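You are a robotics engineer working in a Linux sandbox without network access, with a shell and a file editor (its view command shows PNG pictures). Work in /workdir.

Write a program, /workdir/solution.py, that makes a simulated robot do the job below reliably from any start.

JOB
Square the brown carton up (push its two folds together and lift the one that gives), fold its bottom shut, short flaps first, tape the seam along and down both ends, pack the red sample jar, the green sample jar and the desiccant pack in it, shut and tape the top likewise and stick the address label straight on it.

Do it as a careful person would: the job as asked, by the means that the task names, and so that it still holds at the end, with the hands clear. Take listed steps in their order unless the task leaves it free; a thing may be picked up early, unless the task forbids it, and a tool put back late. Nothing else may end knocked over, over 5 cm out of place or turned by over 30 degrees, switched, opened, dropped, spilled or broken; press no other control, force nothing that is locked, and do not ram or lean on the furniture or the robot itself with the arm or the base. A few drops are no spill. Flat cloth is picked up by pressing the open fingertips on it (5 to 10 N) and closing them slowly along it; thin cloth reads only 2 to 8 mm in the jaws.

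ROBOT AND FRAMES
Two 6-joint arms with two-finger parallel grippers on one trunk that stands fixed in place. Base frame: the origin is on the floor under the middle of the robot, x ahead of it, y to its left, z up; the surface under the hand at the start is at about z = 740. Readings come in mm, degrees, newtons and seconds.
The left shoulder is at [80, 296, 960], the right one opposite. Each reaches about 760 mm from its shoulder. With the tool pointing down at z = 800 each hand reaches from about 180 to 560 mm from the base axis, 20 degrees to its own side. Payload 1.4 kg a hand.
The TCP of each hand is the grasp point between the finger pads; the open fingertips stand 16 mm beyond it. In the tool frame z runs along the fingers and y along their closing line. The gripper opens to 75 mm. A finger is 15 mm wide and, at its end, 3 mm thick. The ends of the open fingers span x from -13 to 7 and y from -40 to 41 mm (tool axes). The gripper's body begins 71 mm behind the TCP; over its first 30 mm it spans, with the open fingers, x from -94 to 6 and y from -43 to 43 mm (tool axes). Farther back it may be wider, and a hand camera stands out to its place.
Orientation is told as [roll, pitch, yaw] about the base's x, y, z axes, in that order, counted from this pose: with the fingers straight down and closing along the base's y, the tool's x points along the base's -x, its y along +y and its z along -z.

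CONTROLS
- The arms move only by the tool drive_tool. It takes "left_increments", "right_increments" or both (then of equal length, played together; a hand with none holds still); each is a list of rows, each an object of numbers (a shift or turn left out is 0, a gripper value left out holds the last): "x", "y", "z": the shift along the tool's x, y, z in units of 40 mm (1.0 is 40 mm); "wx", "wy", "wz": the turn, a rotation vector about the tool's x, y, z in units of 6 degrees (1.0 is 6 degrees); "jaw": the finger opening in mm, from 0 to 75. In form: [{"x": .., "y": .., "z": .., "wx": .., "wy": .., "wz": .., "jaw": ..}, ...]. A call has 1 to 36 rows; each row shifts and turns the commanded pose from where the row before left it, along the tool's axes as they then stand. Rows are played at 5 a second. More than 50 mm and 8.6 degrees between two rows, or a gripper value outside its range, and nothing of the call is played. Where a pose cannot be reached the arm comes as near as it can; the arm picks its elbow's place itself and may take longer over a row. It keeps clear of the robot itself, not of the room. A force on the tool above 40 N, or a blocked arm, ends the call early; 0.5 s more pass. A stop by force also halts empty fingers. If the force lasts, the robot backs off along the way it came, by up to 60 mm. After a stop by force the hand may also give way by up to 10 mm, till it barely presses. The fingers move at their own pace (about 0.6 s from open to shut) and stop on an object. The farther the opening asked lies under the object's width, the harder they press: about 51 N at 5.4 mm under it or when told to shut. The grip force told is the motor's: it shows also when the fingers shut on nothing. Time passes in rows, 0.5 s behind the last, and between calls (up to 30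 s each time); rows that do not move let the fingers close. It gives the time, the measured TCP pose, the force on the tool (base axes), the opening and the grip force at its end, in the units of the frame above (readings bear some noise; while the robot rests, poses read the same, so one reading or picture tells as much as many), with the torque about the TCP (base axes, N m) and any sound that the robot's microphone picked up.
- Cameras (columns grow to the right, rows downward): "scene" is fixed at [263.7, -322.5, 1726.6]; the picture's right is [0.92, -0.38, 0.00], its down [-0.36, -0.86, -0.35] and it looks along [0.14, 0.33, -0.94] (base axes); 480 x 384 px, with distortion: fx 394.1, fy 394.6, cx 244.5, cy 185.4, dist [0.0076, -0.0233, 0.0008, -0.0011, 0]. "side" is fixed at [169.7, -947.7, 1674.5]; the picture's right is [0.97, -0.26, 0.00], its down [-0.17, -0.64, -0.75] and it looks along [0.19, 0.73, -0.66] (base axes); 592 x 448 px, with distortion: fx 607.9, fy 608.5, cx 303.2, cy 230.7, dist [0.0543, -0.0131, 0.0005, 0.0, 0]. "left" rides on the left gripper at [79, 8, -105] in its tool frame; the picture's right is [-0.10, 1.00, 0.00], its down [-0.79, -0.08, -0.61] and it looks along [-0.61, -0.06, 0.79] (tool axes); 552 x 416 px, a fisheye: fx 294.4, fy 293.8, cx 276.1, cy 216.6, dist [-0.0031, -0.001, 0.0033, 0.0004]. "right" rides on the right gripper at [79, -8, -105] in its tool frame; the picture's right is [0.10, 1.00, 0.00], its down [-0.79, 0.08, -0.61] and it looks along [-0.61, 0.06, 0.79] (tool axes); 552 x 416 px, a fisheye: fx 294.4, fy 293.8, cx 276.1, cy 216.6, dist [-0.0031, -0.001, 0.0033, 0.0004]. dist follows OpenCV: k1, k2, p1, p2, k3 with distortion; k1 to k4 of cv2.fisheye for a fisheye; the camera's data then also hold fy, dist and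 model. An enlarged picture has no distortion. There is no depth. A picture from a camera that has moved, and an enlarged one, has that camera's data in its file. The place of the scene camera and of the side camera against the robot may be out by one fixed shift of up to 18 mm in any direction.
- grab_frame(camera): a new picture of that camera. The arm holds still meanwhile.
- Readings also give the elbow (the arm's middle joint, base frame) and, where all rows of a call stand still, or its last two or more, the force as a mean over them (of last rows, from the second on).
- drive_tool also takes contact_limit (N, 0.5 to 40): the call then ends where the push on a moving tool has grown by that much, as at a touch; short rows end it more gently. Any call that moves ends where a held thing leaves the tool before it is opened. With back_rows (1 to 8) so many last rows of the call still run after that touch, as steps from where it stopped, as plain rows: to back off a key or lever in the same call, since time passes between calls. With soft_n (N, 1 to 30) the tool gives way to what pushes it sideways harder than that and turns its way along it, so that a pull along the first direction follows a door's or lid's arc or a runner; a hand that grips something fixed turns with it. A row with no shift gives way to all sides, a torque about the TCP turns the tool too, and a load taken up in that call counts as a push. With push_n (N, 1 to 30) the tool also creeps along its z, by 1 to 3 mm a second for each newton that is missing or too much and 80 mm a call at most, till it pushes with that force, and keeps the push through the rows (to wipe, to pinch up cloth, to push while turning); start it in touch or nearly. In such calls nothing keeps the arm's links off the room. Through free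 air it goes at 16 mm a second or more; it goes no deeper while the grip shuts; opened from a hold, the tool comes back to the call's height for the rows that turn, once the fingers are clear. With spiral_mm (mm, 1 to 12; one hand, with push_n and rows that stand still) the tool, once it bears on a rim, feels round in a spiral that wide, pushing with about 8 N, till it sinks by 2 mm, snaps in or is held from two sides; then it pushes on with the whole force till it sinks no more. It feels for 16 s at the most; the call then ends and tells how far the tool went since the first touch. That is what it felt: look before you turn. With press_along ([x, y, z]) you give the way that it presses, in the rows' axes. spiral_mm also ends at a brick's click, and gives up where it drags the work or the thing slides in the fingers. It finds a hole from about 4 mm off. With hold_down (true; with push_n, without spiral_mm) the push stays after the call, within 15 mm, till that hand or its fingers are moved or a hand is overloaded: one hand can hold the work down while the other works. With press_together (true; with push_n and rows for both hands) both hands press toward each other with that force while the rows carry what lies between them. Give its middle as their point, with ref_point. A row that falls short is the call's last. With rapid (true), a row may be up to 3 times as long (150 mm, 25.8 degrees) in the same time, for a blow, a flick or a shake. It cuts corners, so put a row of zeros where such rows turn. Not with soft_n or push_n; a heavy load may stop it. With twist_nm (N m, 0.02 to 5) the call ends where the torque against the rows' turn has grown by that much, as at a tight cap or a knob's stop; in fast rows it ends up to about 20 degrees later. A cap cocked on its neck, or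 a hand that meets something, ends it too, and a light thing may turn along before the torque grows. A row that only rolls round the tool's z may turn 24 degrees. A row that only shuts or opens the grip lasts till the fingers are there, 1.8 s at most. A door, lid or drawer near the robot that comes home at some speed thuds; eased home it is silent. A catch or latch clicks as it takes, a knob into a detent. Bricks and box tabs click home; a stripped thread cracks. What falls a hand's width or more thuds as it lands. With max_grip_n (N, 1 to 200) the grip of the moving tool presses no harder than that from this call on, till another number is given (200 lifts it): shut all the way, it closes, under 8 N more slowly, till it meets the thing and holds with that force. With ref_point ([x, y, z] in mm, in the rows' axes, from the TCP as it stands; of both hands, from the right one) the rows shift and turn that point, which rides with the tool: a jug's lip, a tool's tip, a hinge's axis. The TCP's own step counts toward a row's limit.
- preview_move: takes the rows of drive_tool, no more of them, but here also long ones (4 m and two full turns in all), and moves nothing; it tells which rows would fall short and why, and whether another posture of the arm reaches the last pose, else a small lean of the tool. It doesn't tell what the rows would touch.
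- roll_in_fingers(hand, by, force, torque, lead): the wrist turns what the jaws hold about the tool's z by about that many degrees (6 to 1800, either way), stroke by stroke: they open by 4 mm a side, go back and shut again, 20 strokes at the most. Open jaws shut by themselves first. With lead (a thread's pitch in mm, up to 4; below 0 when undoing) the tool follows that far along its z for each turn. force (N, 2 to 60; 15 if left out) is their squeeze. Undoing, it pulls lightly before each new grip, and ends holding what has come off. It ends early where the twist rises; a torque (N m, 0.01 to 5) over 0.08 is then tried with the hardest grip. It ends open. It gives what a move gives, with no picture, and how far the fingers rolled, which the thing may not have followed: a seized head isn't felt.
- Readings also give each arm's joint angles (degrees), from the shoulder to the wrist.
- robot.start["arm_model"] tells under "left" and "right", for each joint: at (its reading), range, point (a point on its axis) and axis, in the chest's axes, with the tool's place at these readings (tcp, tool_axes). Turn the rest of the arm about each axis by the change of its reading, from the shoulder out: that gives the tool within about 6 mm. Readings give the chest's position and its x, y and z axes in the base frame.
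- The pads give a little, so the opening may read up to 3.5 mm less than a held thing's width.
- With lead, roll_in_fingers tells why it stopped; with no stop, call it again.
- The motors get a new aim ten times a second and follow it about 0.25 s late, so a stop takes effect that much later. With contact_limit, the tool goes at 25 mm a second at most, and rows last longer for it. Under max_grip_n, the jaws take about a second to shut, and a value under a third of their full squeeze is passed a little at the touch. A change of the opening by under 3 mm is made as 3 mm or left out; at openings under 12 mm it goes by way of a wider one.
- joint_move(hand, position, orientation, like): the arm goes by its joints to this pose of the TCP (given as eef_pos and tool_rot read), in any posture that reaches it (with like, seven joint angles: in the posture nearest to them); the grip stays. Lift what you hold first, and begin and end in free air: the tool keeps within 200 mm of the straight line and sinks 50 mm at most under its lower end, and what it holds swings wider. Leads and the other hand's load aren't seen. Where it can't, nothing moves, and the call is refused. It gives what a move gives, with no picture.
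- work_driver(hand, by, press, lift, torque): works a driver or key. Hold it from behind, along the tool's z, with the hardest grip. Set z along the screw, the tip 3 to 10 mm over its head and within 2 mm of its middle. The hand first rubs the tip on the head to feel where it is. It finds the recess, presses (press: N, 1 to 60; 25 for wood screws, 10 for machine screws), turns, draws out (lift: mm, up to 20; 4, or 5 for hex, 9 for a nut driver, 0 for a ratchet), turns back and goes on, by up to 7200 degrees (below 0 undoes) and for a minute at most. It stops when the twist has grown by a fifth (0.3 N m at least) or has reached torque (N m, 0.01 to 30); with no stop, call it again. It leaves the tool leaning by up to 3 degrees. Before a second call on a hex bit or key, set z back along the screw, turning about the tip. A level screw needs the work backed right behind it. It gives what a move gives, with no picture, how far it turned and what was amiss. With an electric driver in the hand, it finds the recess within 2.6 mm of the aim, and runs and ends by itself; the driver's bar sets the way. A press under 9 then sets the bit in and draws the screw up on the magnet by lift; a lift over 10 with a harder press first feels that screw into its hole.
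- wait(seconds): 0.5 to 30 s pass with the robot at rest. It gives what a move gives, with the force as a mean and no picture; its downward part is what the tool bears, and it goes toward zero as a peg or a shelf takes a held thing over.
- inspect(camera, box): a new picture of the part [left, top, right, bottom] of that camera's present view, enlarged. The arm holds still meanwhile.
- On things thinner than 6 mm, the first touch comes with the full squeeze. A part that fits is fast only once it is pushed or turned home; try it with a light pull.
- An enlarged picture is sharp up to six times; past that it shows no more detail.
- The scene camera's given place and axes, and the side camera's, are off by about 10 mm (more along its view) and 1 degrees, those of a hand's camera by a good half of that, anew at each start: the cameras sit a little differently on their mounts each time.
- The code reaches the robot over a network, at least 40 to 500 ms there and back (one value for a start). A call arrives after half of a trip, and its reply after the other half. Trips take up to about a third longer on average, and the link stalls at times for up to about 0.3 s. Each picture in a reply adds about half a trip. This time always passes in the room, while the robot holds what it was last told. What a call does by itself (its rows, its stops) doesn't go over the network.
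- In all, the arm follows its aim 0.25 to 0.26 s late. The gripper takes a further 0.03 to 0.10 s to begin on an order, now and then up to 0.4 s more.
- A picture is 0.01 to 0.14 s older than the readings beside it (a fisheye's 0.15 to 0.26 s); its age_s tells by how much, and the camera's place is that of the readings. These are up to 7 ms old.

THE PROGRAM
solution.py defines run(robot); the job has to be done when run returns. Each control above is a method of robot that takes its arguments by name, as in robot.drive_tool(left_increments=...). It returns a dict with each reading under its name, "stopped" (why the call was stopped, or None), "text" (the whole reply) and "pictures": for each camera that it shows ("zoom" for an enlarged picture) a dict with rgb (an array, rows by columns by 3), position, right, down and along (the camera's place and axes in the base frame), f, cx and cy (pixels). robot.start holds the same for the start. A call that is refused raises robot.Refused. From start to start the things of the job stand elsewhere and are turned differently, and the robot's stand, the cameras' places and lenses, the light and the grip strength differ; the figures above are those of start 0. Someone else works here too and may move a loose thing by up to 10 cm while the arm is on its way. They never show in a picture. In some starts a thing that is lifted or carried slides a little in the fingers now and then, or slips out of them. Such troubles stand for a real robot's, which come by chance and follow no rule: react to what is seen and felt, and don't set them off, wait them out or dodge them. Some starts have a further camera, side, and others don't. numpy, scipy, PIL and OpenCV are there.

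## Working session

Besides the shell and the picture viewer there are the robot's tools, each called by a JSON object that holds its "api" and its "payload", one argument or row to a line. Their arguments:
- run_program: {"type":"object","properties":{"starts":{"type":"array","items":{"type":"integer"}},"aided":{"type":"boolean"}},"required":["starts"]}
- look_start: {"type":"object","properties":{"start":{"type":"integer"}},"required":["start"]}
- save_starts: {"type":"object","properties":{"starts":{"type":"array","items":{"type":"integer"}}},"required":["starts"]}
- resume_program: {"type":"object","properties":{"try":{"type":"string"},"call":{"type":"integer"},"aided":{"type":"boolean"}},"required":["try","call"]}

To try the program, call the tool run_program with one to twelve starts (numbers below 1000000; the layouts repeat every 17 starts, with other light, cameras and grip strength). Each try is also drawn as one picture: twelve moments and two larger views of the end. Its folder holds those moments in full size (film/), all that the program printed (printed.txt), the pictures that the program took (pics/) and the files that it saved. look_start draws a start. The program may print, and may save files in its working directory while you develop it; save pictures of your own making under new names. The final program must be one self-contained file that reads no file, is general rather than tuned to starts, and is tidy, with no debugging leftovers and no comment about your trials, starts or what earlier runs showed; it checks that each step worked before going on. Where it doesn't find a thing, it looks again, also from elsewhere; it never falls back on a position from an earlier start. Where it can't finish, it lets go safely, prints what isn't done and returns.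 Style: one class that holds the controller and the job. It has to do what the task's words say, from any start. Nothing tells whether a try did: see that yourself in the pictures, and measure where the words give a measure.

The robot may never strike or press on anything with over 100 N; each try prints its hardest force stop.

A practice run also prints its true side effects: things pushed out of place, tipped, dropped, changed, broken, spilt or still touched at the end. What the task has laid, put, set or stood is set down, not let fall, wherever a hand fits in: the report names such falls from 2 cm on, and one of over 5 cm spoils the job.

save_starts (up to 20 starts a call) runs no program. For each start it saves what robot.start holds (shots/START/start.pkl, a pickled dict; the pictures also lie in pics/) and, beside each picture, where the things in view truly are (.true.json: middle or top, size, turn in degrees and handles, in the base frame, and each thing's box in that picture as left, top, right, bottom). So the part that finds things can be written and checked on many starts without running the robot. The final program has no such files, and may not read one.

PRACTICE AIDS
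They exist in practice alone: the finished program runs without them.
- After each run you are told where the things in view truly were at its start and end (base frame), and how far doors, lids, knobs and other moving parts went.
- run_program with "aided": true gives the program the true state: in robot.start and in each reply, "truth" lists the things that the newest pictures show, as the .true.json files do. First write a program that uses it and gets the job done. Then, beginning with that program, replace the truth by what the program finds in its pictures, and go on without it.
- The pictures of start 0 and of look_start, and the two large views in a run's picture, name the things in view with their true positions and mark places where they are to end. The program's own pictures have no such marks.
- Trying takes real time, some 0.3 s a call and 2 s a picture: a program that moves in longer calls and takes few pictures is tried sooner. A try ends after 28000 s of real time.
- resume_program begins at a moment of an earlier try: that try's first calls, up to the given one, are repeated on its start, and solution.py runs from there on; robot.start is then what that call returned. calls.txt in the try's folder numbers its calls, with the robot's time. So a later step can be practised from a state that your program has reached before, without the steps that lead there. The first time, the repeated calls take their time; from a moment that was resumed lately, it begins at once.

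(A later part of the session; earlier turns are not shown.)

View /tmp/m.png

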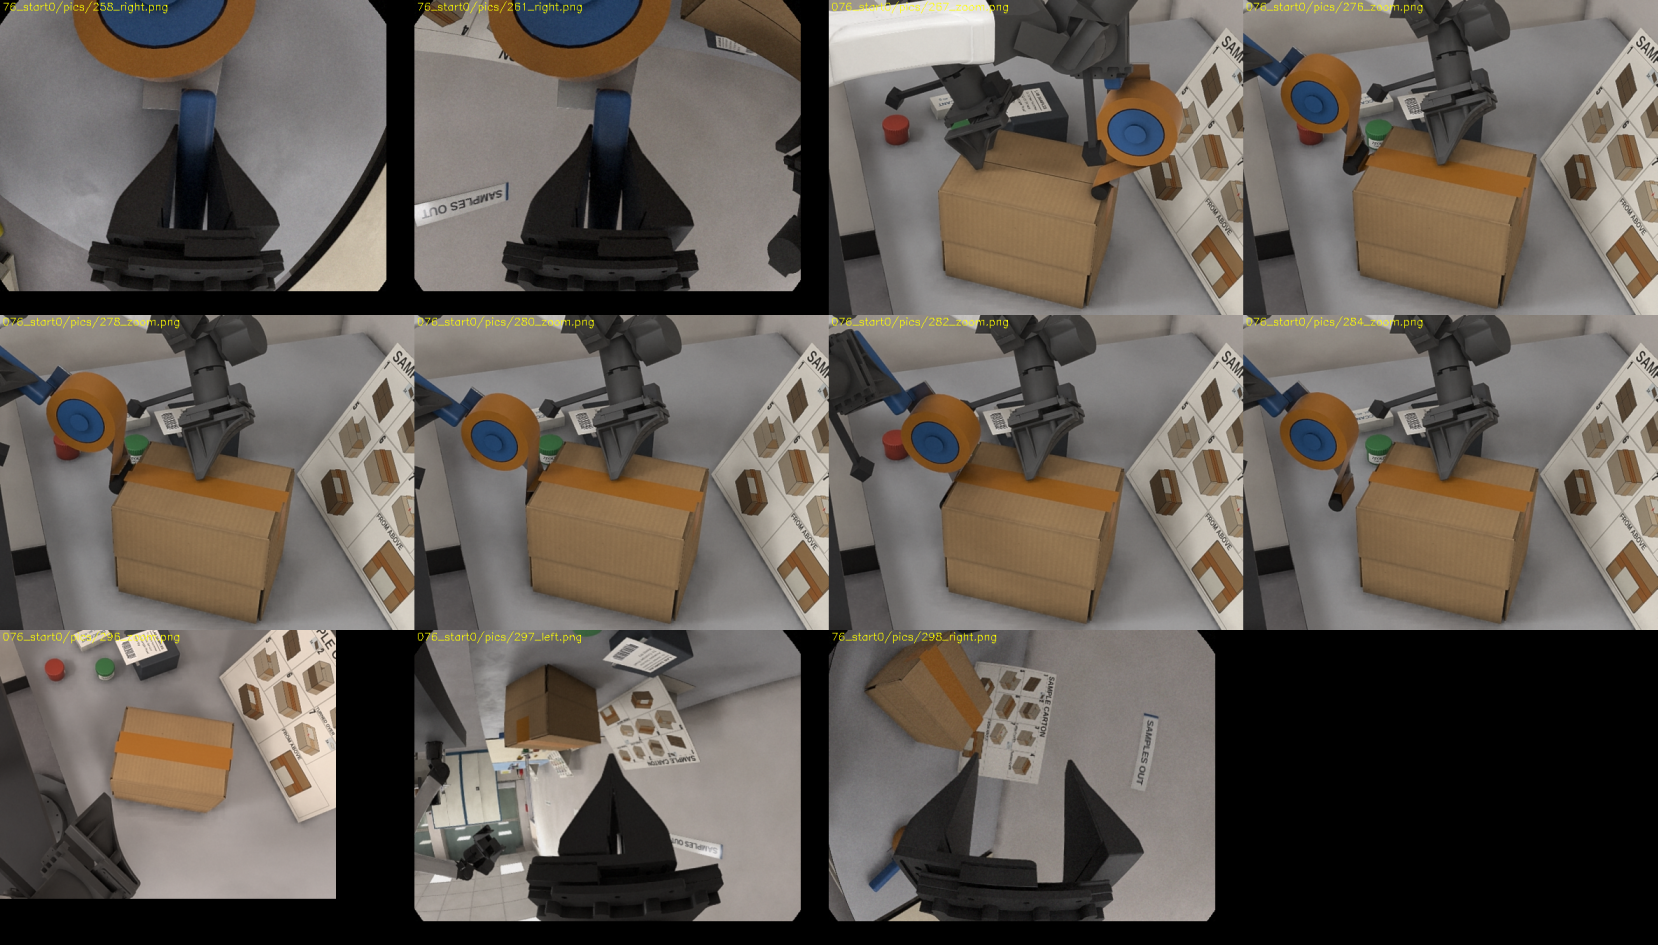

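```bash
cd /workdir && cat src/c_see.py
```

```text
    # ---- cameras

    def shoot(self, name, centre=None, radius=0):
        """A new picture as log brightness and two log colour ratios; enlarged about a point if given."""
        if centre is None:
            reply = self.robot.grab_frame(camera=name)
        else:
            camera = self.view(self.given[name] | {'name': name})
            middle, size = project(camera, centre), vec(*camera['size'])
            half = np.minimum(radius * camera['f'] / norm(centre - camera['position']) * size / size[1], size / 2)
            middle = np.clip(middle, half, size - half)
            reply = self.robot.inspect(camera=name, box=np.r_[middle - half, middle + half].round().astype(int).tolist())
        picture = reply['pictures'][name if centre is None else 'zoom']
        return self.develop(picture, name, self.joints(name) if name in HANDS else None)

    @staticmethod
    def develop(picture, name, joints):
        red, green, blue = np.log(cv2.GaussianBlur(picture['rgb'].astype(np.float32), (0, 0), .7) + 4).transpose(2, 0, 1)
        light, warm, green = (red + green + blue) / 3, red - blue, green - (red + blue) / 2
        grey = (abs(warm) < .3) & (abs(green) < .2) & (light > np.percentile(light, 40))
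        light, warm, green = (image - np.median(image[grey]) for image in (light, warm, green))
        hues = {'card': ramp(warm, .25, .45) * ramp(warm, 1.05, .85) * ramp(green, -.2, -.1),
                'orange': ramp(warm, .85, 1.1) * ramp(green, -.25, -.1),
                'red': ramp(warm, .5, .8) * ramp(green, -.15, -.3),
                'green': ramp(green, .15, .3),
                'blue': ramp(warm, -.3, -.55) * ramp(light, -1.4, -1.1),
                'dark': ramp(light, -1.1, -1.4)}
        bare = ramp(abs(warm), .45, .25) * ramp(abs(green), .25, .15) * ramp(light, -.85, -.6)
        return picture | {'name': name, 'joints': joints, 'light': light, 'warm': warm, 'hues': hues,
                          'evidence': np.array([0 * bare] + [hue - bare for hue in hues.values()], np.float32)}

    def view(self, picture):
        """The picture with its camera where the calibration says that it truly is."""
        name, position = picture['name'], vec(*picture['position'])
        axes = np.c_[picture['right'], picture['down'], picture['along']]
        if name in HANDS:
            read, true = forward(name, picture['joints']), self.pose(name, picture['joints'])
            turn = true[1] @ read[1].T
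            position, axes = true[0] + turn @ (position - read[0]), turn @ axes
        mount = self.mount[name]
        return picture | {'position': position + axes @ mount[:3], 'axes': axes @ turned(mount[3:])}

    @staticmethod
    def rim(boxes, spacing):
        """Points along the boards' long edges: board, place and direction in the board's frame."""
        index, places, directions = [], [], []
        for i, half in enumerate(boxes[2]):
            for axis in (0, 2):
                count = int(2 * half[axis] / spacing)
                for face, end in ((1, 1), (1, -1), (-1, 1), (-1, -1)):
                    place = np.full((count, 3), float(end))
                    place[:, axis], place[:, 1] = (np.arange(count) + .5) / count * 2 - 1, face
                    index.append(np.full(count, i))
                    places.append(place * half)
                    directions.append(np.tile(np.eye(3)[axis], (count, 1)))
        return map(np.concatenate, (index, places, directions))

    @staticmethod
    def spots(boxes, index, places):
        return boxes[0][index] + np.einsum('nij,nj->ni', boxes[1][index], places)

    def outline(self, camera, boxes, spacing=10):
        """Points of the boards' silhouette, their pixels and their outward normals."""
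        index, places, directions = self.rim(boxes, spacing)
        points = self.spots(boxes, index, places)
        directions = np.einsum('nij,nj->ni', boxes[1][index], directions)
        rays = points - camera['position']
        out = np.cross(rays / norm(rays)[:, None], directions)
        keep = (norm(out) > .25) & (rays @ camera['axes'][:, 2] > .3 * norm(rays))
        out *= (np.sign((out * (points - boxes[0][index])).sum(1)) / np.maximum(norm(out), 1e-6))[:, None]
        for beyond in (.3, 4):
            keep &= np.isinf(cast(boxes, camera['position'], rays + out * beyond)[0])
        pixels = project(camera, points)
        normals = (project(camera, points + directions) - pixels)[:, ::-1] * (1, -1)
        normals *= (np.sign((normals * (project(camera, points + out) - pixels)).sum(1)) / (norm(normals) + 1e-9))[:, None]
        return index[keep], places[keep], pixels[keep], normals[keep]

    @staticmethod
    def border(camera, pixels, normals, reach):
        """How far along each normal card gives way to grey; nan where it does not."""
        t = np.arange(-reach - 5, reach + 5.1, .5)
        lines = pixels[:, None] + normals[:, None] * t[:, None]
        warm, light = sample(camera['warm'], lines), sample(camera['light'], lines)
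        inside = warm[(warm > .35) & (warm < 1)]
        if len(inside) < 20:
            return np.full(len(pixels), np.nan)
        warm = warm / np.median(inside)
        lit = light > np.nanpercentile(light[:, -6:], 70) - .85
        k = np.arange(9, len(t) - 10)
        edge = ((warm[:, k] > .5) & (warm[:, k + 1] <= .5) & (abs(warm[:, k - 8] - 1.1) < .45) & (warm[:, k + 9] < .33)
                & lit[:, k + 6] & lit[:, k + 9])
        i, j = np.arange(len(pixels)), k[np.where(edge, abs(t[k]), np.inf).argmin(1)]
        return np.where(edge.any(1), t[j] + .5 * (warm[i, j] - .5) / (warm[i, j] - warm[i, j + 1] + 1e-9), np.nan)

    def track(self, scene, prior, sigma, reaches=(30, 16, 8, 4, 3)):
        """Fit x so that the silhouettes of scene(x), a list of (camera, boxes), lie on the pictures'
        edges.  Returns x and for each picture the share of its silhouette that agrees."""
        x, sigma = vec(*prior), vec(*sigma)

        def misses(x):
            return [((project(camera, self.spots(boxes, index, places)) - pixels) * normals).sum(1)
                    for (camera, boxes), (index, places, pixels, normals) in zip(scene(x), matches)]

        for reach in reaches:
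            matches, counts = [], []
            for camera, boxes in scene(x):
                index, places, pixels, normals = self.outline(camera, boxes)
                shift = self.border(camera, pixels, normals, reach)
                found = np.isfinite(shift)
                matches.append([a[found] for a in (index, places, pixels + normals * shift[:, None], normals)])
                counts.append(max(len(found), 1))
            miss = np.concatenate(misses(x))
            slope = np.array([np.concatenate(misses(x + .01 * e)) - miss for e in np.diag(sigma)]).T / .01
            change = np.zeros(len(x))
            for scale in np.geomspace(reach, max(reach / 5, .8), 6):
                weight = (1 + ((miss + slope @ change) / scale) ** 2) ** -2 / max(scale, 1.5) ** 2
                change = -np.linalg.solve(slope.T @ (slope * weight[:, None]) + np.eye(len(x)),
                                          slope.T @ (weight * miss) + (x - prior) / sigma)
            x = x + change * sigma
        return x, vec(*[(abs(miss) < 2).sum() / count for miss, count in zip(misses(x), counts)])

    @staticmethod
    def overlap(camera, solids):
        """How many pixels of their own hue, less those of bare table, some convex solids cover.
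        Each solid is (hue, corner points)."""
        canvas = np.zeros(camera['light'].shape, np.uint8)
        for hue, points in sorted(solids, key=lambda solid: -norm(solid[1].mean(0) - camera['position'])):
            hull = cv2.convexHull((project(camera, points) * 16).astype(np.int32))
            cv2.fillConvexPoly(canvas, hull, 1 + list(camera['hues']).index(hue), shift=4)
        return sum(cv2.sumElems(cv2.copyTo(camera['evidence'][k + 1], (canvas == k + 1).view(np.uint8)))[0]
                   for k, hue in enumerate(camera['hues']) if hue in dict(solids))

    @staticmethod
    def overhead(camera, centre, half, height, scale):
        """The picture's hues redrawn on a level plane, with x down the rows and y along the columns."""
        x, y = (centre[k] + scale * np.arange(-int(half[k] / scale), int(half[k] / scale) + 1) for k in (0, 1))
        points = np.stack(np.broadcast_arrays(x[:, None], y[None], height), -1)
        pixels = project(camera, points)
        light, warm = sample(camera['light'], pixels), sample(camera['warm'], pixels)
        grey = (abs(warm) < .15) & (light > -.7)
        light = light - (np.median(light[grey]) if grey.any() else 0)
        hues = {name: sample(image, pixels) for name, image in camera['hues'].items()}
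        hues['white'] = ramp(light, .08, .22) * ramp(abs(warm), .4, .25)
        hues['grey'] = ramp(light, -.45, -.7) * ramp(warm, .4, .25)
        return points, {name: np.nan_to_num(image).astype(np.float32) for name, image in hues.items()}

    def match(self, camera, centre, half, height, parts, headings, scale=1.5, without=()):
        """Best place and heading of a flat template, and its score of at most 1.  Each part is
        (colour, weight, x, y, half length, half width); a half width of None makes a disc."""
        points, colours = self.overhead(camera, centre, half, height, scale)
        for boxes in without:
            hidden = np.isfinite(cast(boxes, camera['position'], points.reshape(-1, 3) - camera['position'])[0])
            colours = {name: image * ~hidden.reshape(image.shape) for name, image in colours.items()}
        size = int(max(np.hypot(abs(p[2]) + p[4], abs(p[3]) + (p[5] or p[4])) for p in parts) / scale) + 1
        u, v = np.mgrid[-size:size + 1, -size:size + 1] * scale

        def score(heading):
            c, s = cs(heading)
            kernels = {part[0]: 0 for part in parts}
            for colour, weight, x, y, length, width in parts:
                a, b = c * u + s * v - x, c * v - s * u - y
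                depth = length - np.hypot(a, b) if width is None else np.minimum(length - abs(a), width - abs(b))
                kernels[colour] += weight * ramp(depth, -scale / 2, scale / 2).astype(np.float32)
            total = sum(cv2.filter2D(colours[name], -1, kernel, borderType=cv2.BORDER_CONSTANT)
                        for name, kernel in kernels.items())
            total = cv2.GaussianBlur(total, (0, 0), 1.5) / sum(np.maximum(k, 0).sum() for k in kernels.values())
            return total.max(), heading, points[np.unravel_index(total.argmax(), total.shape)][:2]

        best = max(map(score, headings), key=lambda result: result[0])
        if len(headings) > 1:
            step = headings[1] - headings[0]
            best = max(map(score, best[1] + step * np.linspace(-.8, .8, 9)), key=lambda result: result[0])
        return vec(*best[2], best[1]), best[0]

    # ---- finding things

    def boards(self, state):
        """The carton at (x, y, heading, shear, four flap angles).  Lying, it rests on its front wall with
        its top toward the heading, and the flaps are the bottom's; standing, the seam runs along the
        heading, and the flaps are the upper ones."""
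        x, y, heading, shear, *flaps = (*state, 2, 0, 0, 0, 0) if len(state) == 3 else state
        if self.stance == LYING:
            centre, axes = vec(x, y, TABLE + CARD + 80 * cs(shear)[1]), rz(heading) @ np.c_[EY, EZ, EX]
            return panels(centre, axes, shear, (flaps, [0] * 4))
        under = [90 * (self.stance == UPRIGHT)] * 4
        return panels(vec(x, y, TABLE + HINGE[self.stance] - 50.5), rz(heading), shear, (under, flaps))

    def cover(self, cameras, state):
        solids = [('card', points) for points in corners(self.boards(state))]
        return sum(self.overlap(camera, solids) for camera in cameras)

    def hunt(self, cameras, state):
        """The state with the place that fits best, should the carton have been shifted."""
        def score(place):
            stray = norm((place - state[:3]) * (1, 1, 2))
            return self.cover(cameras, np.r_[place, state[3:]]) * (1 - .02 * stray / (stray + 50))

        fits = [climb(score, state[:3] + (0, 0, turn), (40, 40, 16), 4) for turn in (0, 50, -50)]
        return np.r_[max(fits, key=lambda fit: fit[1])[0], state[3:]]

    def expect(self, place=None, shear=None, flaps=None):
        """Change what is believed of the carton."""
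        for part, value in ((slice(0, 3), place), (3, shear), (slice(4, 8), flaps)):
            if value is not None:
                self.carton[part] = value
        self.things['carton'] = self.boards(self.carton)

    def contrast(self, cameras, state, k):
        """How well the free edge of one flap lies on edges in the pictures."""
        boards = self.boards(state)
        centre, axes, half = (part[3 * k + 2 - (self.stance == LYING)] for part in boards)
        points = centre + (np.c_[np.linspace(-.92, .92, 24), np.zeros(24), np.ones(24)] * half) @ axes.T
        total = 0
        for camera in cameras:
            rays = points - camera['position']
            out = np.cross(rays, axes[:, 0])
            out *= (np.sign(out @ axes[:, 2]) / norm(out))[:, None]
            pixels = project(camera, points + out * vec(-5, -3, 0, 3, 5)[:, None, None])
            light, warm = sample(camera['light'], pixels), sample(camera['warm'], pixels)
            step = sum(abs(image[:2].mean(0) - image[3:].mean(0)) for image in (light, warm / 2))
            flutes = abs(np.gradient(light[2])) - abs(np.gradient(light[0])) / 2 - abs(np.gradient(light[4])) / 2
            value = (np.minimum(step, .3) + np.clip(2 * flutes, 0, .3)) * ramp(warm[:3].max(0), .2, .4)
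            seen = (cast(boards, camera['position'], rays)[0] > 1 - 7 / norm(rays)) & np.isfinite(value)
            total += np.where(seen, value, .1).mean()
        return total

    def fit_flaps(self, cameras, state, angles):
        """The state with each flap at the angle that fits the pictures best."""
        for k in (0, 2, 1, 3):
            trials = np.tile(state, (len(angles), 1))
            trials[:, 4 + k] = angles
            state = max(trials, key=lambda x: self.contrast(cameras, x, k) - abs(x - state).sum() / 600)
        return state

    def measure(self, cameras):
        """Fit the carton's stance, place, shear and flaps to some pictures; returns the shares that agree."""
        guesses = []
        for self.stance, state in filter(None, (self.rival, (self.stance, self.carton))):
            state = self.hunt(cameras[:1], state)
            guesses.append((self.cover(cameras, state), self.stance, state))
        _, self.stance, state = max(guesses, key=lambda guess: guess[0])
        steps, flaps = vec(12, 12, 6, 24), state[4:]
        state = np.r_[climb(lambda x: self.cover(cameras, np.r_[x, flaps]), state[:4], steps, 4)[0], flaps]

        def scene(x):
            boards = self.boards(x[:8])
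            return [(camera | {'axes': camera['axes'] @ turned([*slip, 0])}, boards)
                    for camera, slip in zip(cameras, x[8:].reshape(3, 2))]

        x, sigma = np.r_[state, np.zeros(6)], [8, 8, 4, 5] + [3] * 4 + [.03, .03] + [.15] * 4
        for reaches in ((10, 6, 3), (5, 3)):
            x = self.track(scene, np.r_[x[:8], np.zeros(6)], sigma, reaches)[0]
            if abs(x[3] - 90) < 45:
                x[:8] = self.fit_flaps([camera for camera, boards in scene(x)], x[:8], np.arange(-20, 121, 2.5))
        x, shares = self.track(scene, x, sigma, (3,))
        require(shares.max() > .4 and shares.mean() > .3, 'the carton is not seen as expected')
        self.carton, self.rival = x[:8], None
        self.expect()
        return shares

    def locate(self):
        """Look at the carton with the scene camera and both hands."""
        self.park()
        pictures = [self.shoot('scene', spot(self.carton, (0, 0, 80)), 310), *map(self.shoot, HANDS)]
        self.measure([self.view(picture) for picture in pictures])

    def glance(self, *hands):
        """Make sure, from the waiting hands, that the carton has not been moved."""
        found = self.hunt([self.view(self.shoot(hand)) for hand in hands], self.carton)
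        if norm((found - self.carton)[:3] * (1, 1, 2)) > 22:
            self.expect(found[:3])
            raise RuntimeError('the carton has been moved')

    def search_flat(self, camera):
        """Rough place of the flat carton; its two slots tell which way round it lies."""
        parts = [('card', 2, 0, 0, 130, 195), ('card', -1, 0, 0, 150, 215)]
        place, score = self.match(camera, (480, -150), (380, 480), TABLE + 8, parts, range(-90, 90, 5), 4)
        if score < .5:
            raise RuntimeError('the flat carton is not in view')
        place = self.track(lambda x: [(camera, self.boards(x))], place, (20, 20, 5), (12, 6, 3))[0]

        def slot(side):
            lines = np.array([[(x, 35 * side + y, 0) for y in (-12, 0, 12)] for x in (-120, -100, -80, 80, 100, 120)])
            light = sample(camera['light'], project(camera, vec(*place[:2], TABLE + 8) + lines @ rz(place[2]).T))
            return np.nanmean(light @ (1, -2, 1))

        return vec(*place[:2], wrap(place[2] + 180 * (slot(-1) > slot(1))))

    def vantage_points(self, hand, place, count):
        """Widely differing postures from which a hand's camera sees the flat carton."""
        centre, found = vec(*place[:2], TABLE), []
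        other = self.body(OTHER[hand])
        corners = centre + np.array([(x, y, 0) for x in (-130, 130) for y in (-195, 195)]) @ rz(place[2]).T
        for _ in range(20000):
            heading, pitch, roll, away, nod = self.random.uniform((0, 0, 0, 330, 5), (360, 55, 360, 470, 18))
            lens = aim(heading, pitch, roll)
            eye = centre - lens[:, 2] * away
            lens = lens @ ry(-nod)
            seen = (corners - eye) @ lens
            if (abs(np.degrees(np.arctan2(seen[:, :2], seen[:, 2:]))) > (38, 48)).any():
                continue
            waypoint = way(eye, lens @ ry(37.7), at=LENS)
            q, margin = self.solve(hand, waypoint)
            if margin > 8:
                body = self.body(hand, q=q, opening=0)
                if min(*self.gaps(body, self.things.values()), self.apart(body, other)) > 40:
                    found.append((q, waypoint))
            if len(found) == 150:
                break
        chosen = found[:1]
        while len(chosen) < count:
            chosen.append(max(found, key=lambda a: min(norm(a[0] - b[0]) for b in chosen)))
        return [waypoint for q, waypoint in sorted(chosen, key=lambda a: a[0][5])]

    def adjust(self, pictures, place):
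        """Fit joint offsets, camera mounts and the flat carton's place to the pictures."""
        def scene(x):
            self.offset = {LEFT: x[3:9], RIGHT: x[9:15]}
            self.mount = {LEFT: x[15:21], RIGHT: x[21:27], 'scene': x[27:33]}
            self.base = {hand: (SHOULDER[hand] + x[33:36] * SIDE[hand] + x[36] * EZ, turned([*x[37:], 0]))
                         for hand in HANDS}
            boxes = self.boards(x[:3])
            return [(self.view(picture), boxes) for picture in pictures]

        sigma = [30, 30, 3] + [1, 1, 1, 3, 3, 3] * 2 + [4, 4, 5, .5, .5, .5] * 2 + [14, 14, 18, 1, 1, 1, 4, 2, 2, 6, .5, 1]
        x, shares = self.track(scene, np.r_[place, np.zeros(36)], sigma, (60, 45, 30, 16, 8, 4, 3, 3))
        scene(x)
        self.resync_targets()
        return x[:3], shares

    def note_placard(self, flat):
        """The placard leans back somewhere behind the flat carton."""
        foot = vec(max(655, flat[0] + 190), -105, TABLE)
        self.things['placard'] = (foot + ry(25) @ (100, 0, 170))[None], ry(25)[None], vec((100, 300, 200))

    def calibrate(self):
        """Find the readings' and the cameras' errors with the flat carton as the target."""
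        for hand in (RIGHT, LEFT):
            self.park(hand)
            self.anchor(hand)
        for _ in range(3):
            place = self.search_flat(self.view(self.shoot('scene')))
            self.note_placard(place)
            pictures = []
            for hand in HANDS:
                for waypoint in self.vantage_points(hand, place, 7):
                    self.transit(hand, waypoint, jaw=0, step=45)
                    pictures.append(self.shoot(hand))
                self.park(hand)
                pictures.append(self.shoot(hand))
            pictures.append(self.shoot('scene', vec(*place[:2], TABLE), 290))
            place, shares = self.adjust(pictures, place)
            if np.sort(shares)[2] > .4 and shares[-1] > .5:
                self.carton = np.r_[place, 2, np.zeros(4)]
                return
        raise RuntimeError('the cameras could not be calibrated')

    def find(self, name, camera, near=None):
        """Place (x, y, heading) of a jar, the desiccant pack, the label or the tape gun, or None."""
        jar = TABLE + 30, [(name, 1.5, 0, 0, 25, None), (name, -.5, 0, 0, 40, None)], [0], .45
        height, parts, headings, least = {
            'red': jar, 'green': jar,
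            'pack': (TABLE + 22, [('white', 2, 0, 0, 45, 24), ('white', -1, 0, 0, 57, 36)], range(0, 180, 6), .45),
            'label': (TABLE + 75, [('white', 2, 0, 0, 57, 38), ('white', -1, 0, 0, 69, 50),
                                   ('grey', .5, 26, 0, 60, 59), ('grey', -.5, 0, 0, 57, 38)], range(-60, 60, 4), .45),
            'gun': (TABLE + 50, [('blue', 3, 2, 0, 62, 11), ('blue', 1, 129.5, 26.5, 33, None),
                                 ('orange', .5, 129.5, 26.5, 54, None), ('orange', -.5, 129.5, 26.5, 33, None)],
                    range(-60, 100, 4), .5)}[name]
        centre, half = ((480, -530), (330, 260)) if name == 'gun' else ((500, 130), (320, 330))
        if near is not None:
            centre, half = near[:2], (300, 300) if name == 'gun' else (170, 170)
        without = [self.things[key] for key in ('feeder', 'placard') if name == 'pack' and key in self.things]
        place, score = self.match(camera, centre, half, height, parts, headings, without=without)
        if score < least:
            return None
        if name in SOLIDS:
            steps = (8, 8, 4 * (name == 'gun'))
            place = climb(lambda x: self.overlap(camera, [(hue, spot(x, p)) for hue, p in SOLIDS[name]]), place, steps)[0]
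        return place

    @staticmethod
    def bounds(name, place):
        parts = {'label': [(26, 0, 59, 60, 37), (-45, 0, 14, 38, 38)], 'pack': [(0, 0, 45, 24, 12)],
                 'gun': [(94, -15, 155, 31, 30), (129.5, 26.5, 38, 54, 30), (129.5, 26.5, 54, 38, 30)]}
        return joined(box(spot(place, (x, y, half[2])), place[2], half)
                      for x, y, *half in parts.get(name, [(0, 0, 24, 24, 20)]))

    def note(self, name, place):
        """Remember where a thing is, also as an obstacle."""
        self.place[name] = place
        self.things['feeder' if name == 'label' else name] = self.bounds(name, place)

    def look_from_above(self, hand, point, height=290):
        """A picture from a hand's camera above a point on the table."""
        outward = np.degrees(np.arctan2(*(point - SHOULDER[hand])[1::-1]))
        options = [way(vec(*point[:2], TABLE + height) - rz(outward) @ (back, 0, 0), aim(outward, pitch), at=LENS)
                   for pitch, back in ((-15, 30), (-8, 70), (0, 110), (10, 160), (20, 220), (25, 280), (30, 340))]
        self.transit(hand, self.choose(options, lambda option: {hand: [option]}, without=(), opening=75), jaw=75)
        return self.view(self.shoot(hand))

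    def survey(self):
        """Find the label, the goods and the gun, from the scene camera and else from the hands."""
        missing = ['label', 'red', 'green', 'pack', 'gun']
        looks = [(None, None), (RIGHT, (480, -520)), (LEFT, (470, 170)), (LEFT, (400, 270)), (LEFT, (520, 60)),
                 (RIGHT, (400, -560)), (RIGHT, (550, -460))]
        for hand, point in looks:
            wanted = [name for name in missing if (name == 'gun') == (hand == RIGHT)]
            if wanted:
                camera = self.look_from_above(hand, vec(*point, TABLE), 350) if hand else self.view(self.shoot('scene', vec(490, 140, TABLE), 330))
                for name in wanted:
                    place = self.find(name, camera) if name != 'pack' or 'label' not in missing else None
                    if place is not None:
                        self.note(name, place)
                        missing.remove(name)
        if missing:
            raise RuntimeError('not found: ' + ', '.join(missing))
        self.surveyed()

    def surveyed(self):
        """The table reaches at least as far as what stands on it."""
        del self.things['anything']
        self.expect()
        feet = np.concatenate([corners(self.things[name]).reshape(-1, 3) for name in (*GOODS, 'feeder', 'carton', 'gun')])
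        self.near_edge = feet[:, 0].min() - 10
        self.choose_home()
```

```bash
cd /workdir && cat src/d_erect.py
```

```text
    # ---- erecting the carton

    @staticmethod
    def folds(wall, angle, force, lift=0, out=0, floor=(4, 0)):
        """Both hands on the flat carton's folds, the right one swung up about the lower wall's edge."""
        c, s = cs(angle)
        lean = ry(-25) @ rx(-35) if angle < 40 else ry(-30) @ rx(-52)
        point = (-20, -115 - (163 - min(angle, 5)) * c - 7 * s - out, floor[1] + lift + 138 * s)
        return {LEFT: local(wall, (-20, 118 + out, floor[0] + lift * (out > 0)), lean @ DOWN,
                            (0, -force, -(3 + force / 6) * (force > 0))),
                RIGHT: local(wall, point, ry(-lift / 4 * (out > 0)) @ rx(max(angle - 10, 0) / 3) @ DOWN, (0, force, 0))}

    def squaring(self, wall, angle, force=0, weight=0, out=0, lift=0):
        """The left hand as a stop, and the right one's open fingers astride the tube's upper edge:
        one pushes the wall up, and the other comes down on the roof only to put a weight on it."""
        c, s = cs(angle)
        point = (-20, -115 - max(136 * c, 160 * c - 18) - CARD * s - out, 160 * s - 21 + lift)
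        return {LEFT: self.folds(wall, 0, force, lift, out)[LEFT],
                RIGHT: local(wall, point, ry(-lift / 4) @ rx(22 if weight else 36) @ DOWN, (0, force, -weight),
                             OUTER, (-.07 * weight, 0, 0))}

    @staticmethod
    def locking(wall, angle, force=0, off=4):
        """The left hand on the lying tube's left flap."""
        c, s = cs(angle)
        return local(wall, (-47 - 62 * c - off * s, 115 - 62 * s + off * c, 42),
                     aim(angle * 2 / 3 - 80, 60, 65 + angle * 2 / 9), (force * s, -force * c, 0))

    def raising(self, tube, heading, share, up=18, back=0):
        """The left hand on the lying tube's upper flap, some share of the way to standing it on end."""
        (c, s), tilt = cs(tube[3]), ry(90 * share)
        point = tilt @ (-112, 96 - 80 * c, 80 * s + CARD / 2) + EZ * (vec(84, 131) @ cs(90 * share) + up)
        place = tube[:3] + (vec(*self.home, 0) - 15 * EX - tube[:3]) * share
        return local(place, point, tilt @ aim(heading, min(87, 74 + 50 * share - back / 8 * (share == 0)), 90), at=(0, 0, back))

    def plan_opening(self, flat):
        wall = moved(flat, 0, 80)
        start, hold = self.folds(wall, 0, 0, out=18), self.squaring(wall, 89, 2, 15)
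        return both(start, self.folds(wall, 0, 25, 18), self.folds(wall, 100, 4), self.squaring(wall, 40, out=25),
                    hold | {LEFT: self.locking(wall, 0, off=25)}, hold | {LEFT: self.locking(wall, 105, 5.5)})

    @staticmethod
    def clearance(a, b):
        """Distance between two sets of boxes that stand on the table."""
        grid = np.array([(x, y, -1) for x in np.linspace(-1, 1, 5) for y in np.linspace(-1, 1, 5)])
        return min(distance((u[0][:, None] + (grid * u[2][:, None]) @ u[1].transpose(0, 2, 1)).reshape(-1, 3), v).min()
                   for u, v in ((a, b), (b, a)))

    @staticmethod
    def sweep(start, end):
        """The ground that the flat carton covers on its way."""
        return joined(box(spot(place, (0, 0, 0)), place[2], (131, 197, 30)) for place in np.linspace(start, end, 6))

    def leeway(self, start, end, names=('feeder', 'placard')):
        return self.clearance(self.sweep(start, end), joined(self.things[name] for name in names))

    def choose_home(self):
        """The spot on which the standing carton is worked."""
        spots = [HOME - (0, y) for y in range(0, 61, 10)]
        self.home = max(spots, key=lambda at: min(165, distance(vec(*at, TABLE)[None], self.things['feeder'])[0]))

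    def choose_flat(self):
        """The place at which the flat carton is opened."""
        now = self.carton[:3]
        places = [vec(*place) for place in product((445, 460, 430), range(-290, -100, 15), (0, -10, 10))]
        places.sort(key=lambda place: norm((place - now) * (.3, .3, 1)) + norm((place - (445, -200, 0)) * (1, .5, 3)))

        def room(place, without=('gun', *GOODS)):
            return min(self.room(self.plan_opening(place), ('carton', *without), 0), self.leeway(place, place))

        if (abs(now - (445, -200, 0)) < (35, 105, 14)).all() and room(now) > 4:
            return now
        return next((place for without in ((), GOODS, ('gun', *GOODS)) for place in places if room(place, without) > 7),
                    max(places[:40], key=room))

    def make_room(self, *ways):
        """Put aside the gun and the goods that lie where the carton or the hands have to go; returns that zone.
        The ways are the places through which the flat carton will pass."""
        ground = joined([*(box((*self.home, TABLE), heading, (140, 58, 30)) for heading in range(0, 180, 45)),
                         *map(self.sweep, ways, ways[1:])])
        zone = joined([ground, *(box(spot(flat, centre), flat[2], half) for flat in ways[-1:] for centre, half in (
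            ((-20, 250, 0), (120, 110, 30)), ((20, -210, 0), (65, 35, 30))))])
        for name in ('gun', *GOODS):
            if name in self.things and (self.clearance(ground, self.things[name]) < 4 or ways and self.room(
                    self.plan_opening(ways[-1]), set(self.things) - {name}, 0) < 2):
                self.look_for(name)
                if name == 'gun':
                    self.ready_gun(zone, [FORWARD])
                else:
                    self.put_aside(name, zone)
        return zone

    def plan_slide(self, goal):
        """Places through which the flat carton gets to a goal, past the fixed things and if it can be past all."""
        now = self.carton[:3].copy()
        vias = product((goal[0], now[0]), (goal[1], now[1], -250, -290), (goal[2], now[2], (goal[2] + now[2]) / 2))
        places = [now, goal, *(via for via in map(np.array, vias) if min(norm(via - now), norm(via - goal)) > 20)]
        costs = cdist(places, places) + 80
        for names in (('feeder', 'placard'), ['gun'], *([name] for name in GOODS)):
            least = min(8, self.leeway(now, now, names) - 1, self.leeway(goal, goal, names) - 1)
            for i, j in combinations(range(len(places)), 2):
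                short = max(0, least - self.leeway(places[i], places[j], names))
                costs[[i, j], [j, i]] += (200 + 100 * short * (len(names) > 1)) * (short > 0)
        before, order = dijkstra(costs, indices=1, return_predecessors=True)[1], [0]
        while order[-1] != 1:
            order.append(before[order[-1]])
        return [places[k] for k in order]

    def drag(self, goal):
        """Slide the flat carton some way toward a place, under two pressing fingertips."""
        now = self.carton[:3].copy()
        end = now + (goal - now) / max(1, abs(goal[2] - now[2]) / 45)
        line = rz(-(now[2] + end[2]) / 2)

        def tip(hand, posture, share, z=9, force=0, pull=0):
            point = line @ (-5, 105 * SIDE[hand], z)
            here, there = (spot(now + (end - now) * f, point) for f in (share, share + .01))
            return way(here, aim(*posture), pull * (there - here) / (norm(there - here) + .05) - force * EZ)

        postures = [(heading, pitch) for pitch in (10, 25, 40, 55) for heading in (0, -25, -50, 25)]
        postures = {hand: self.choose(postures, lambda p: {hand: [tip(hand, p, f, z, 6) for f in (0, 1) for z in (9, 50)]},
                                      opening=0) for hand in HANDS}

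        def tips(*arguments):
            return {hand: tip(hand, postures[hand], *arguments) for hand in HANDS}

        self.approach(tips(0, 50), 0)
        self.move(both(tips(0, 10), tips(0, 9, 6), *(tips(f, 9, 6, 3.6) for f in np.linspace(0, 1, 6))), step=10, hold=2)
        self.expect(end)
        self.move(both(tips(1, 9), tips(1, 60)))

    def open_tube(self, strength):
        """Push the two folds together and lift the right one."""
        wall = moved(self.carton, 0, 80)
        self.approach(self.folds(wall, 0, 0, 40, 18), 0)
        self.move(self.folds(wall, 0, 0, out=18, floor=(-3, -6)), step=6, hold=1)
        floor = [self.point(hand)[2] - TABLE for hand in HANDS]

        def push(angle, force, lift=0, out=0):
            return self.folds(wall, angle, force, lift, out, floor)

        def span():
            return norm(self.point(LEFT) - self.point(RIGHT))

        self.move(both(push(0, 1, 4), push(0, 6, 5)), step=2.5)
        self.move(push(0, 12, 5), step=5, hold=1)
        flat = span()
        require(380 < flat < 410, 'the folds are not between the fingers')
        self.move(both(push(0, 14, 20), push(0, strength, 20)), step=5, hold=2)
        self.move(both(push(10, strength - 3, 4), push(15, 15, 2), push(30, 9)), step=10, hold=1)
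        if span() > flat - 5:
            return self.move(both(push(0, 8, 4), push(0, 0, 4), push(0, 0, 40, 18)), step=10)
        self.rival = self.stance, self.carton.copy()
        self.expect(moved(wall, 0, -60), 42)
        self.move(both(push(50, 6), push(70, 5), push(85, 4), push(100, 4)), step=10, hold=1)
        self.move(both(push(80, 0), push(60, 0), push(40, 0, 0, 10), push(35, 0, 20, 25), push(35, 0, 70, 35)), step=12)

    def lock_tube(self):
        """Press the tube square and fold in a short bottom flap, which keeps it so."""
        shear, aimed = self.carton[3], 86
        wall = moved(self.carton, 0, 80 * cs(shear)[0])
        self.approach(self.squaring(wall, shear, out=25, lift=50), {LEFT: 0, RIGHT: 75})
        self.move(self.squaring(wall, shear, out=15))
        self.move(self.squaring(wall, shear, 3), step=3)
        self.move(both(*(self.squaring(wall, angle, 3.2 / cs(angle)[1]) for angle in np.linspace(shear, aimed, 8))), step=8)
        self.move(self.squaring(wall, aimed, 3, 2), step=8, turn=3)
        for _ in range(4):
            self.move(self.squaring(wall, aimed, 2, 18), step=8, hold=1)
            fold, edge = (self.point(LEFT) - spot(wall, (0, 0, 0))) @ rz(wall[2]), self.point(RIGHT, OUTER)
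            short = (((self.point(LEFT) - edge) @ rz(wall[2]))[1] - 240) / 2.4
            aimed += np.clip(short, -8, 8)
            if abs(short) < 1.5:
                break
        require(abs(short) < 5, 'the tube does not get square')
        wall, aimed = moved(wall, 0, fold[1] - 121), aimed - (fold[1] - 121) / 2.4
        self.expect(wall, 90)
        self.move({LEFT: [self.folds(wall, 0, 0, lift, out)[LEFT] for lift, out in ((12, 15), (70, 40))]})
        self.transit(LEFT, self.locking(wall, 0, off=25))
        self.move({LEFT: [self.locking(wall, angle, min(5.5, 2 + angle / 5)) for angle in range(0, 106, 5)]}, step=8, hold=2)
        self.expect(moved(wall, 0, -10), 83, (0, 50, 0, 0))
        self.move({LEFT: [self.locking(wall, 80), self.locking(wall, 45), self.locking(wall, 0, off=25)]}, step=20)
        self.move({RIGHT: [self.squaring(wall, aimed, weight=.1)[RIGHT], self.squaring(wall, 84)[RIGHT],
                           self.squaring(wall, 80, out=25, lift=60)[RIGHT]]}, step=12)

    def square_up(self):
        strength = 25
        for _ in range(12):
            self.locate()
            shear, flap = self.carton[[3, 5]]
            if abs(shear - 90) < 12 and flap > 30:
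                return
            if shear > 10:
                self.lock_tube()
                continue
            flat = self.choose_flat()
            if norm(flat - self.carton[:3]) > 0:
                places = self.plan_slide(flat)
                self.make_room(*places)
                self.drag(places[1])
            else:
                self.make_room(flat, flat)
                self.open_tube(strength)
                strength = min(strength + 2, 29)
        raise RuntimeError('the carton does not stay square')

    def stand_up(self):
        """Take the tube by its upper flap and stand it on end, bottom up."""
        if self.stance != LYING:
            return
        tube = self.carton.copy()

        def path(heading):
            at = partial(self.raising, tube, heading)
            return [at(0, -10, 60), at(0, 3), *map(at, np.linspace(.05, 1, 11)), at(1, -3), at(1, 0, 60)]

        path = path(self.choose((-65, -72, -58, -80), lambda heading: {LEFT: path(heading)}))
        self.approach({LEFT: path[0]}, 50)
        self.move({LEFT: path[1]})
        self.pinch_card(LEFT)
        self.rival, self.stance = (LYING, tube), INVERTED
        self.expect(vec(*self.home, 90) - 15 * EX, 180 - tube[3], tube[[6, 5, 4, 7]])
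        self.move({LEFT: path[2:-2]}, turn=5)
        self.move({LEFT: path[-2]}, step=6)
        self.grip(LEFT, 45)
        self.move({LEFT: path[-1]})
        self.locate()
        require(self.stance == INVERTED, 'the carton does not stand')
```

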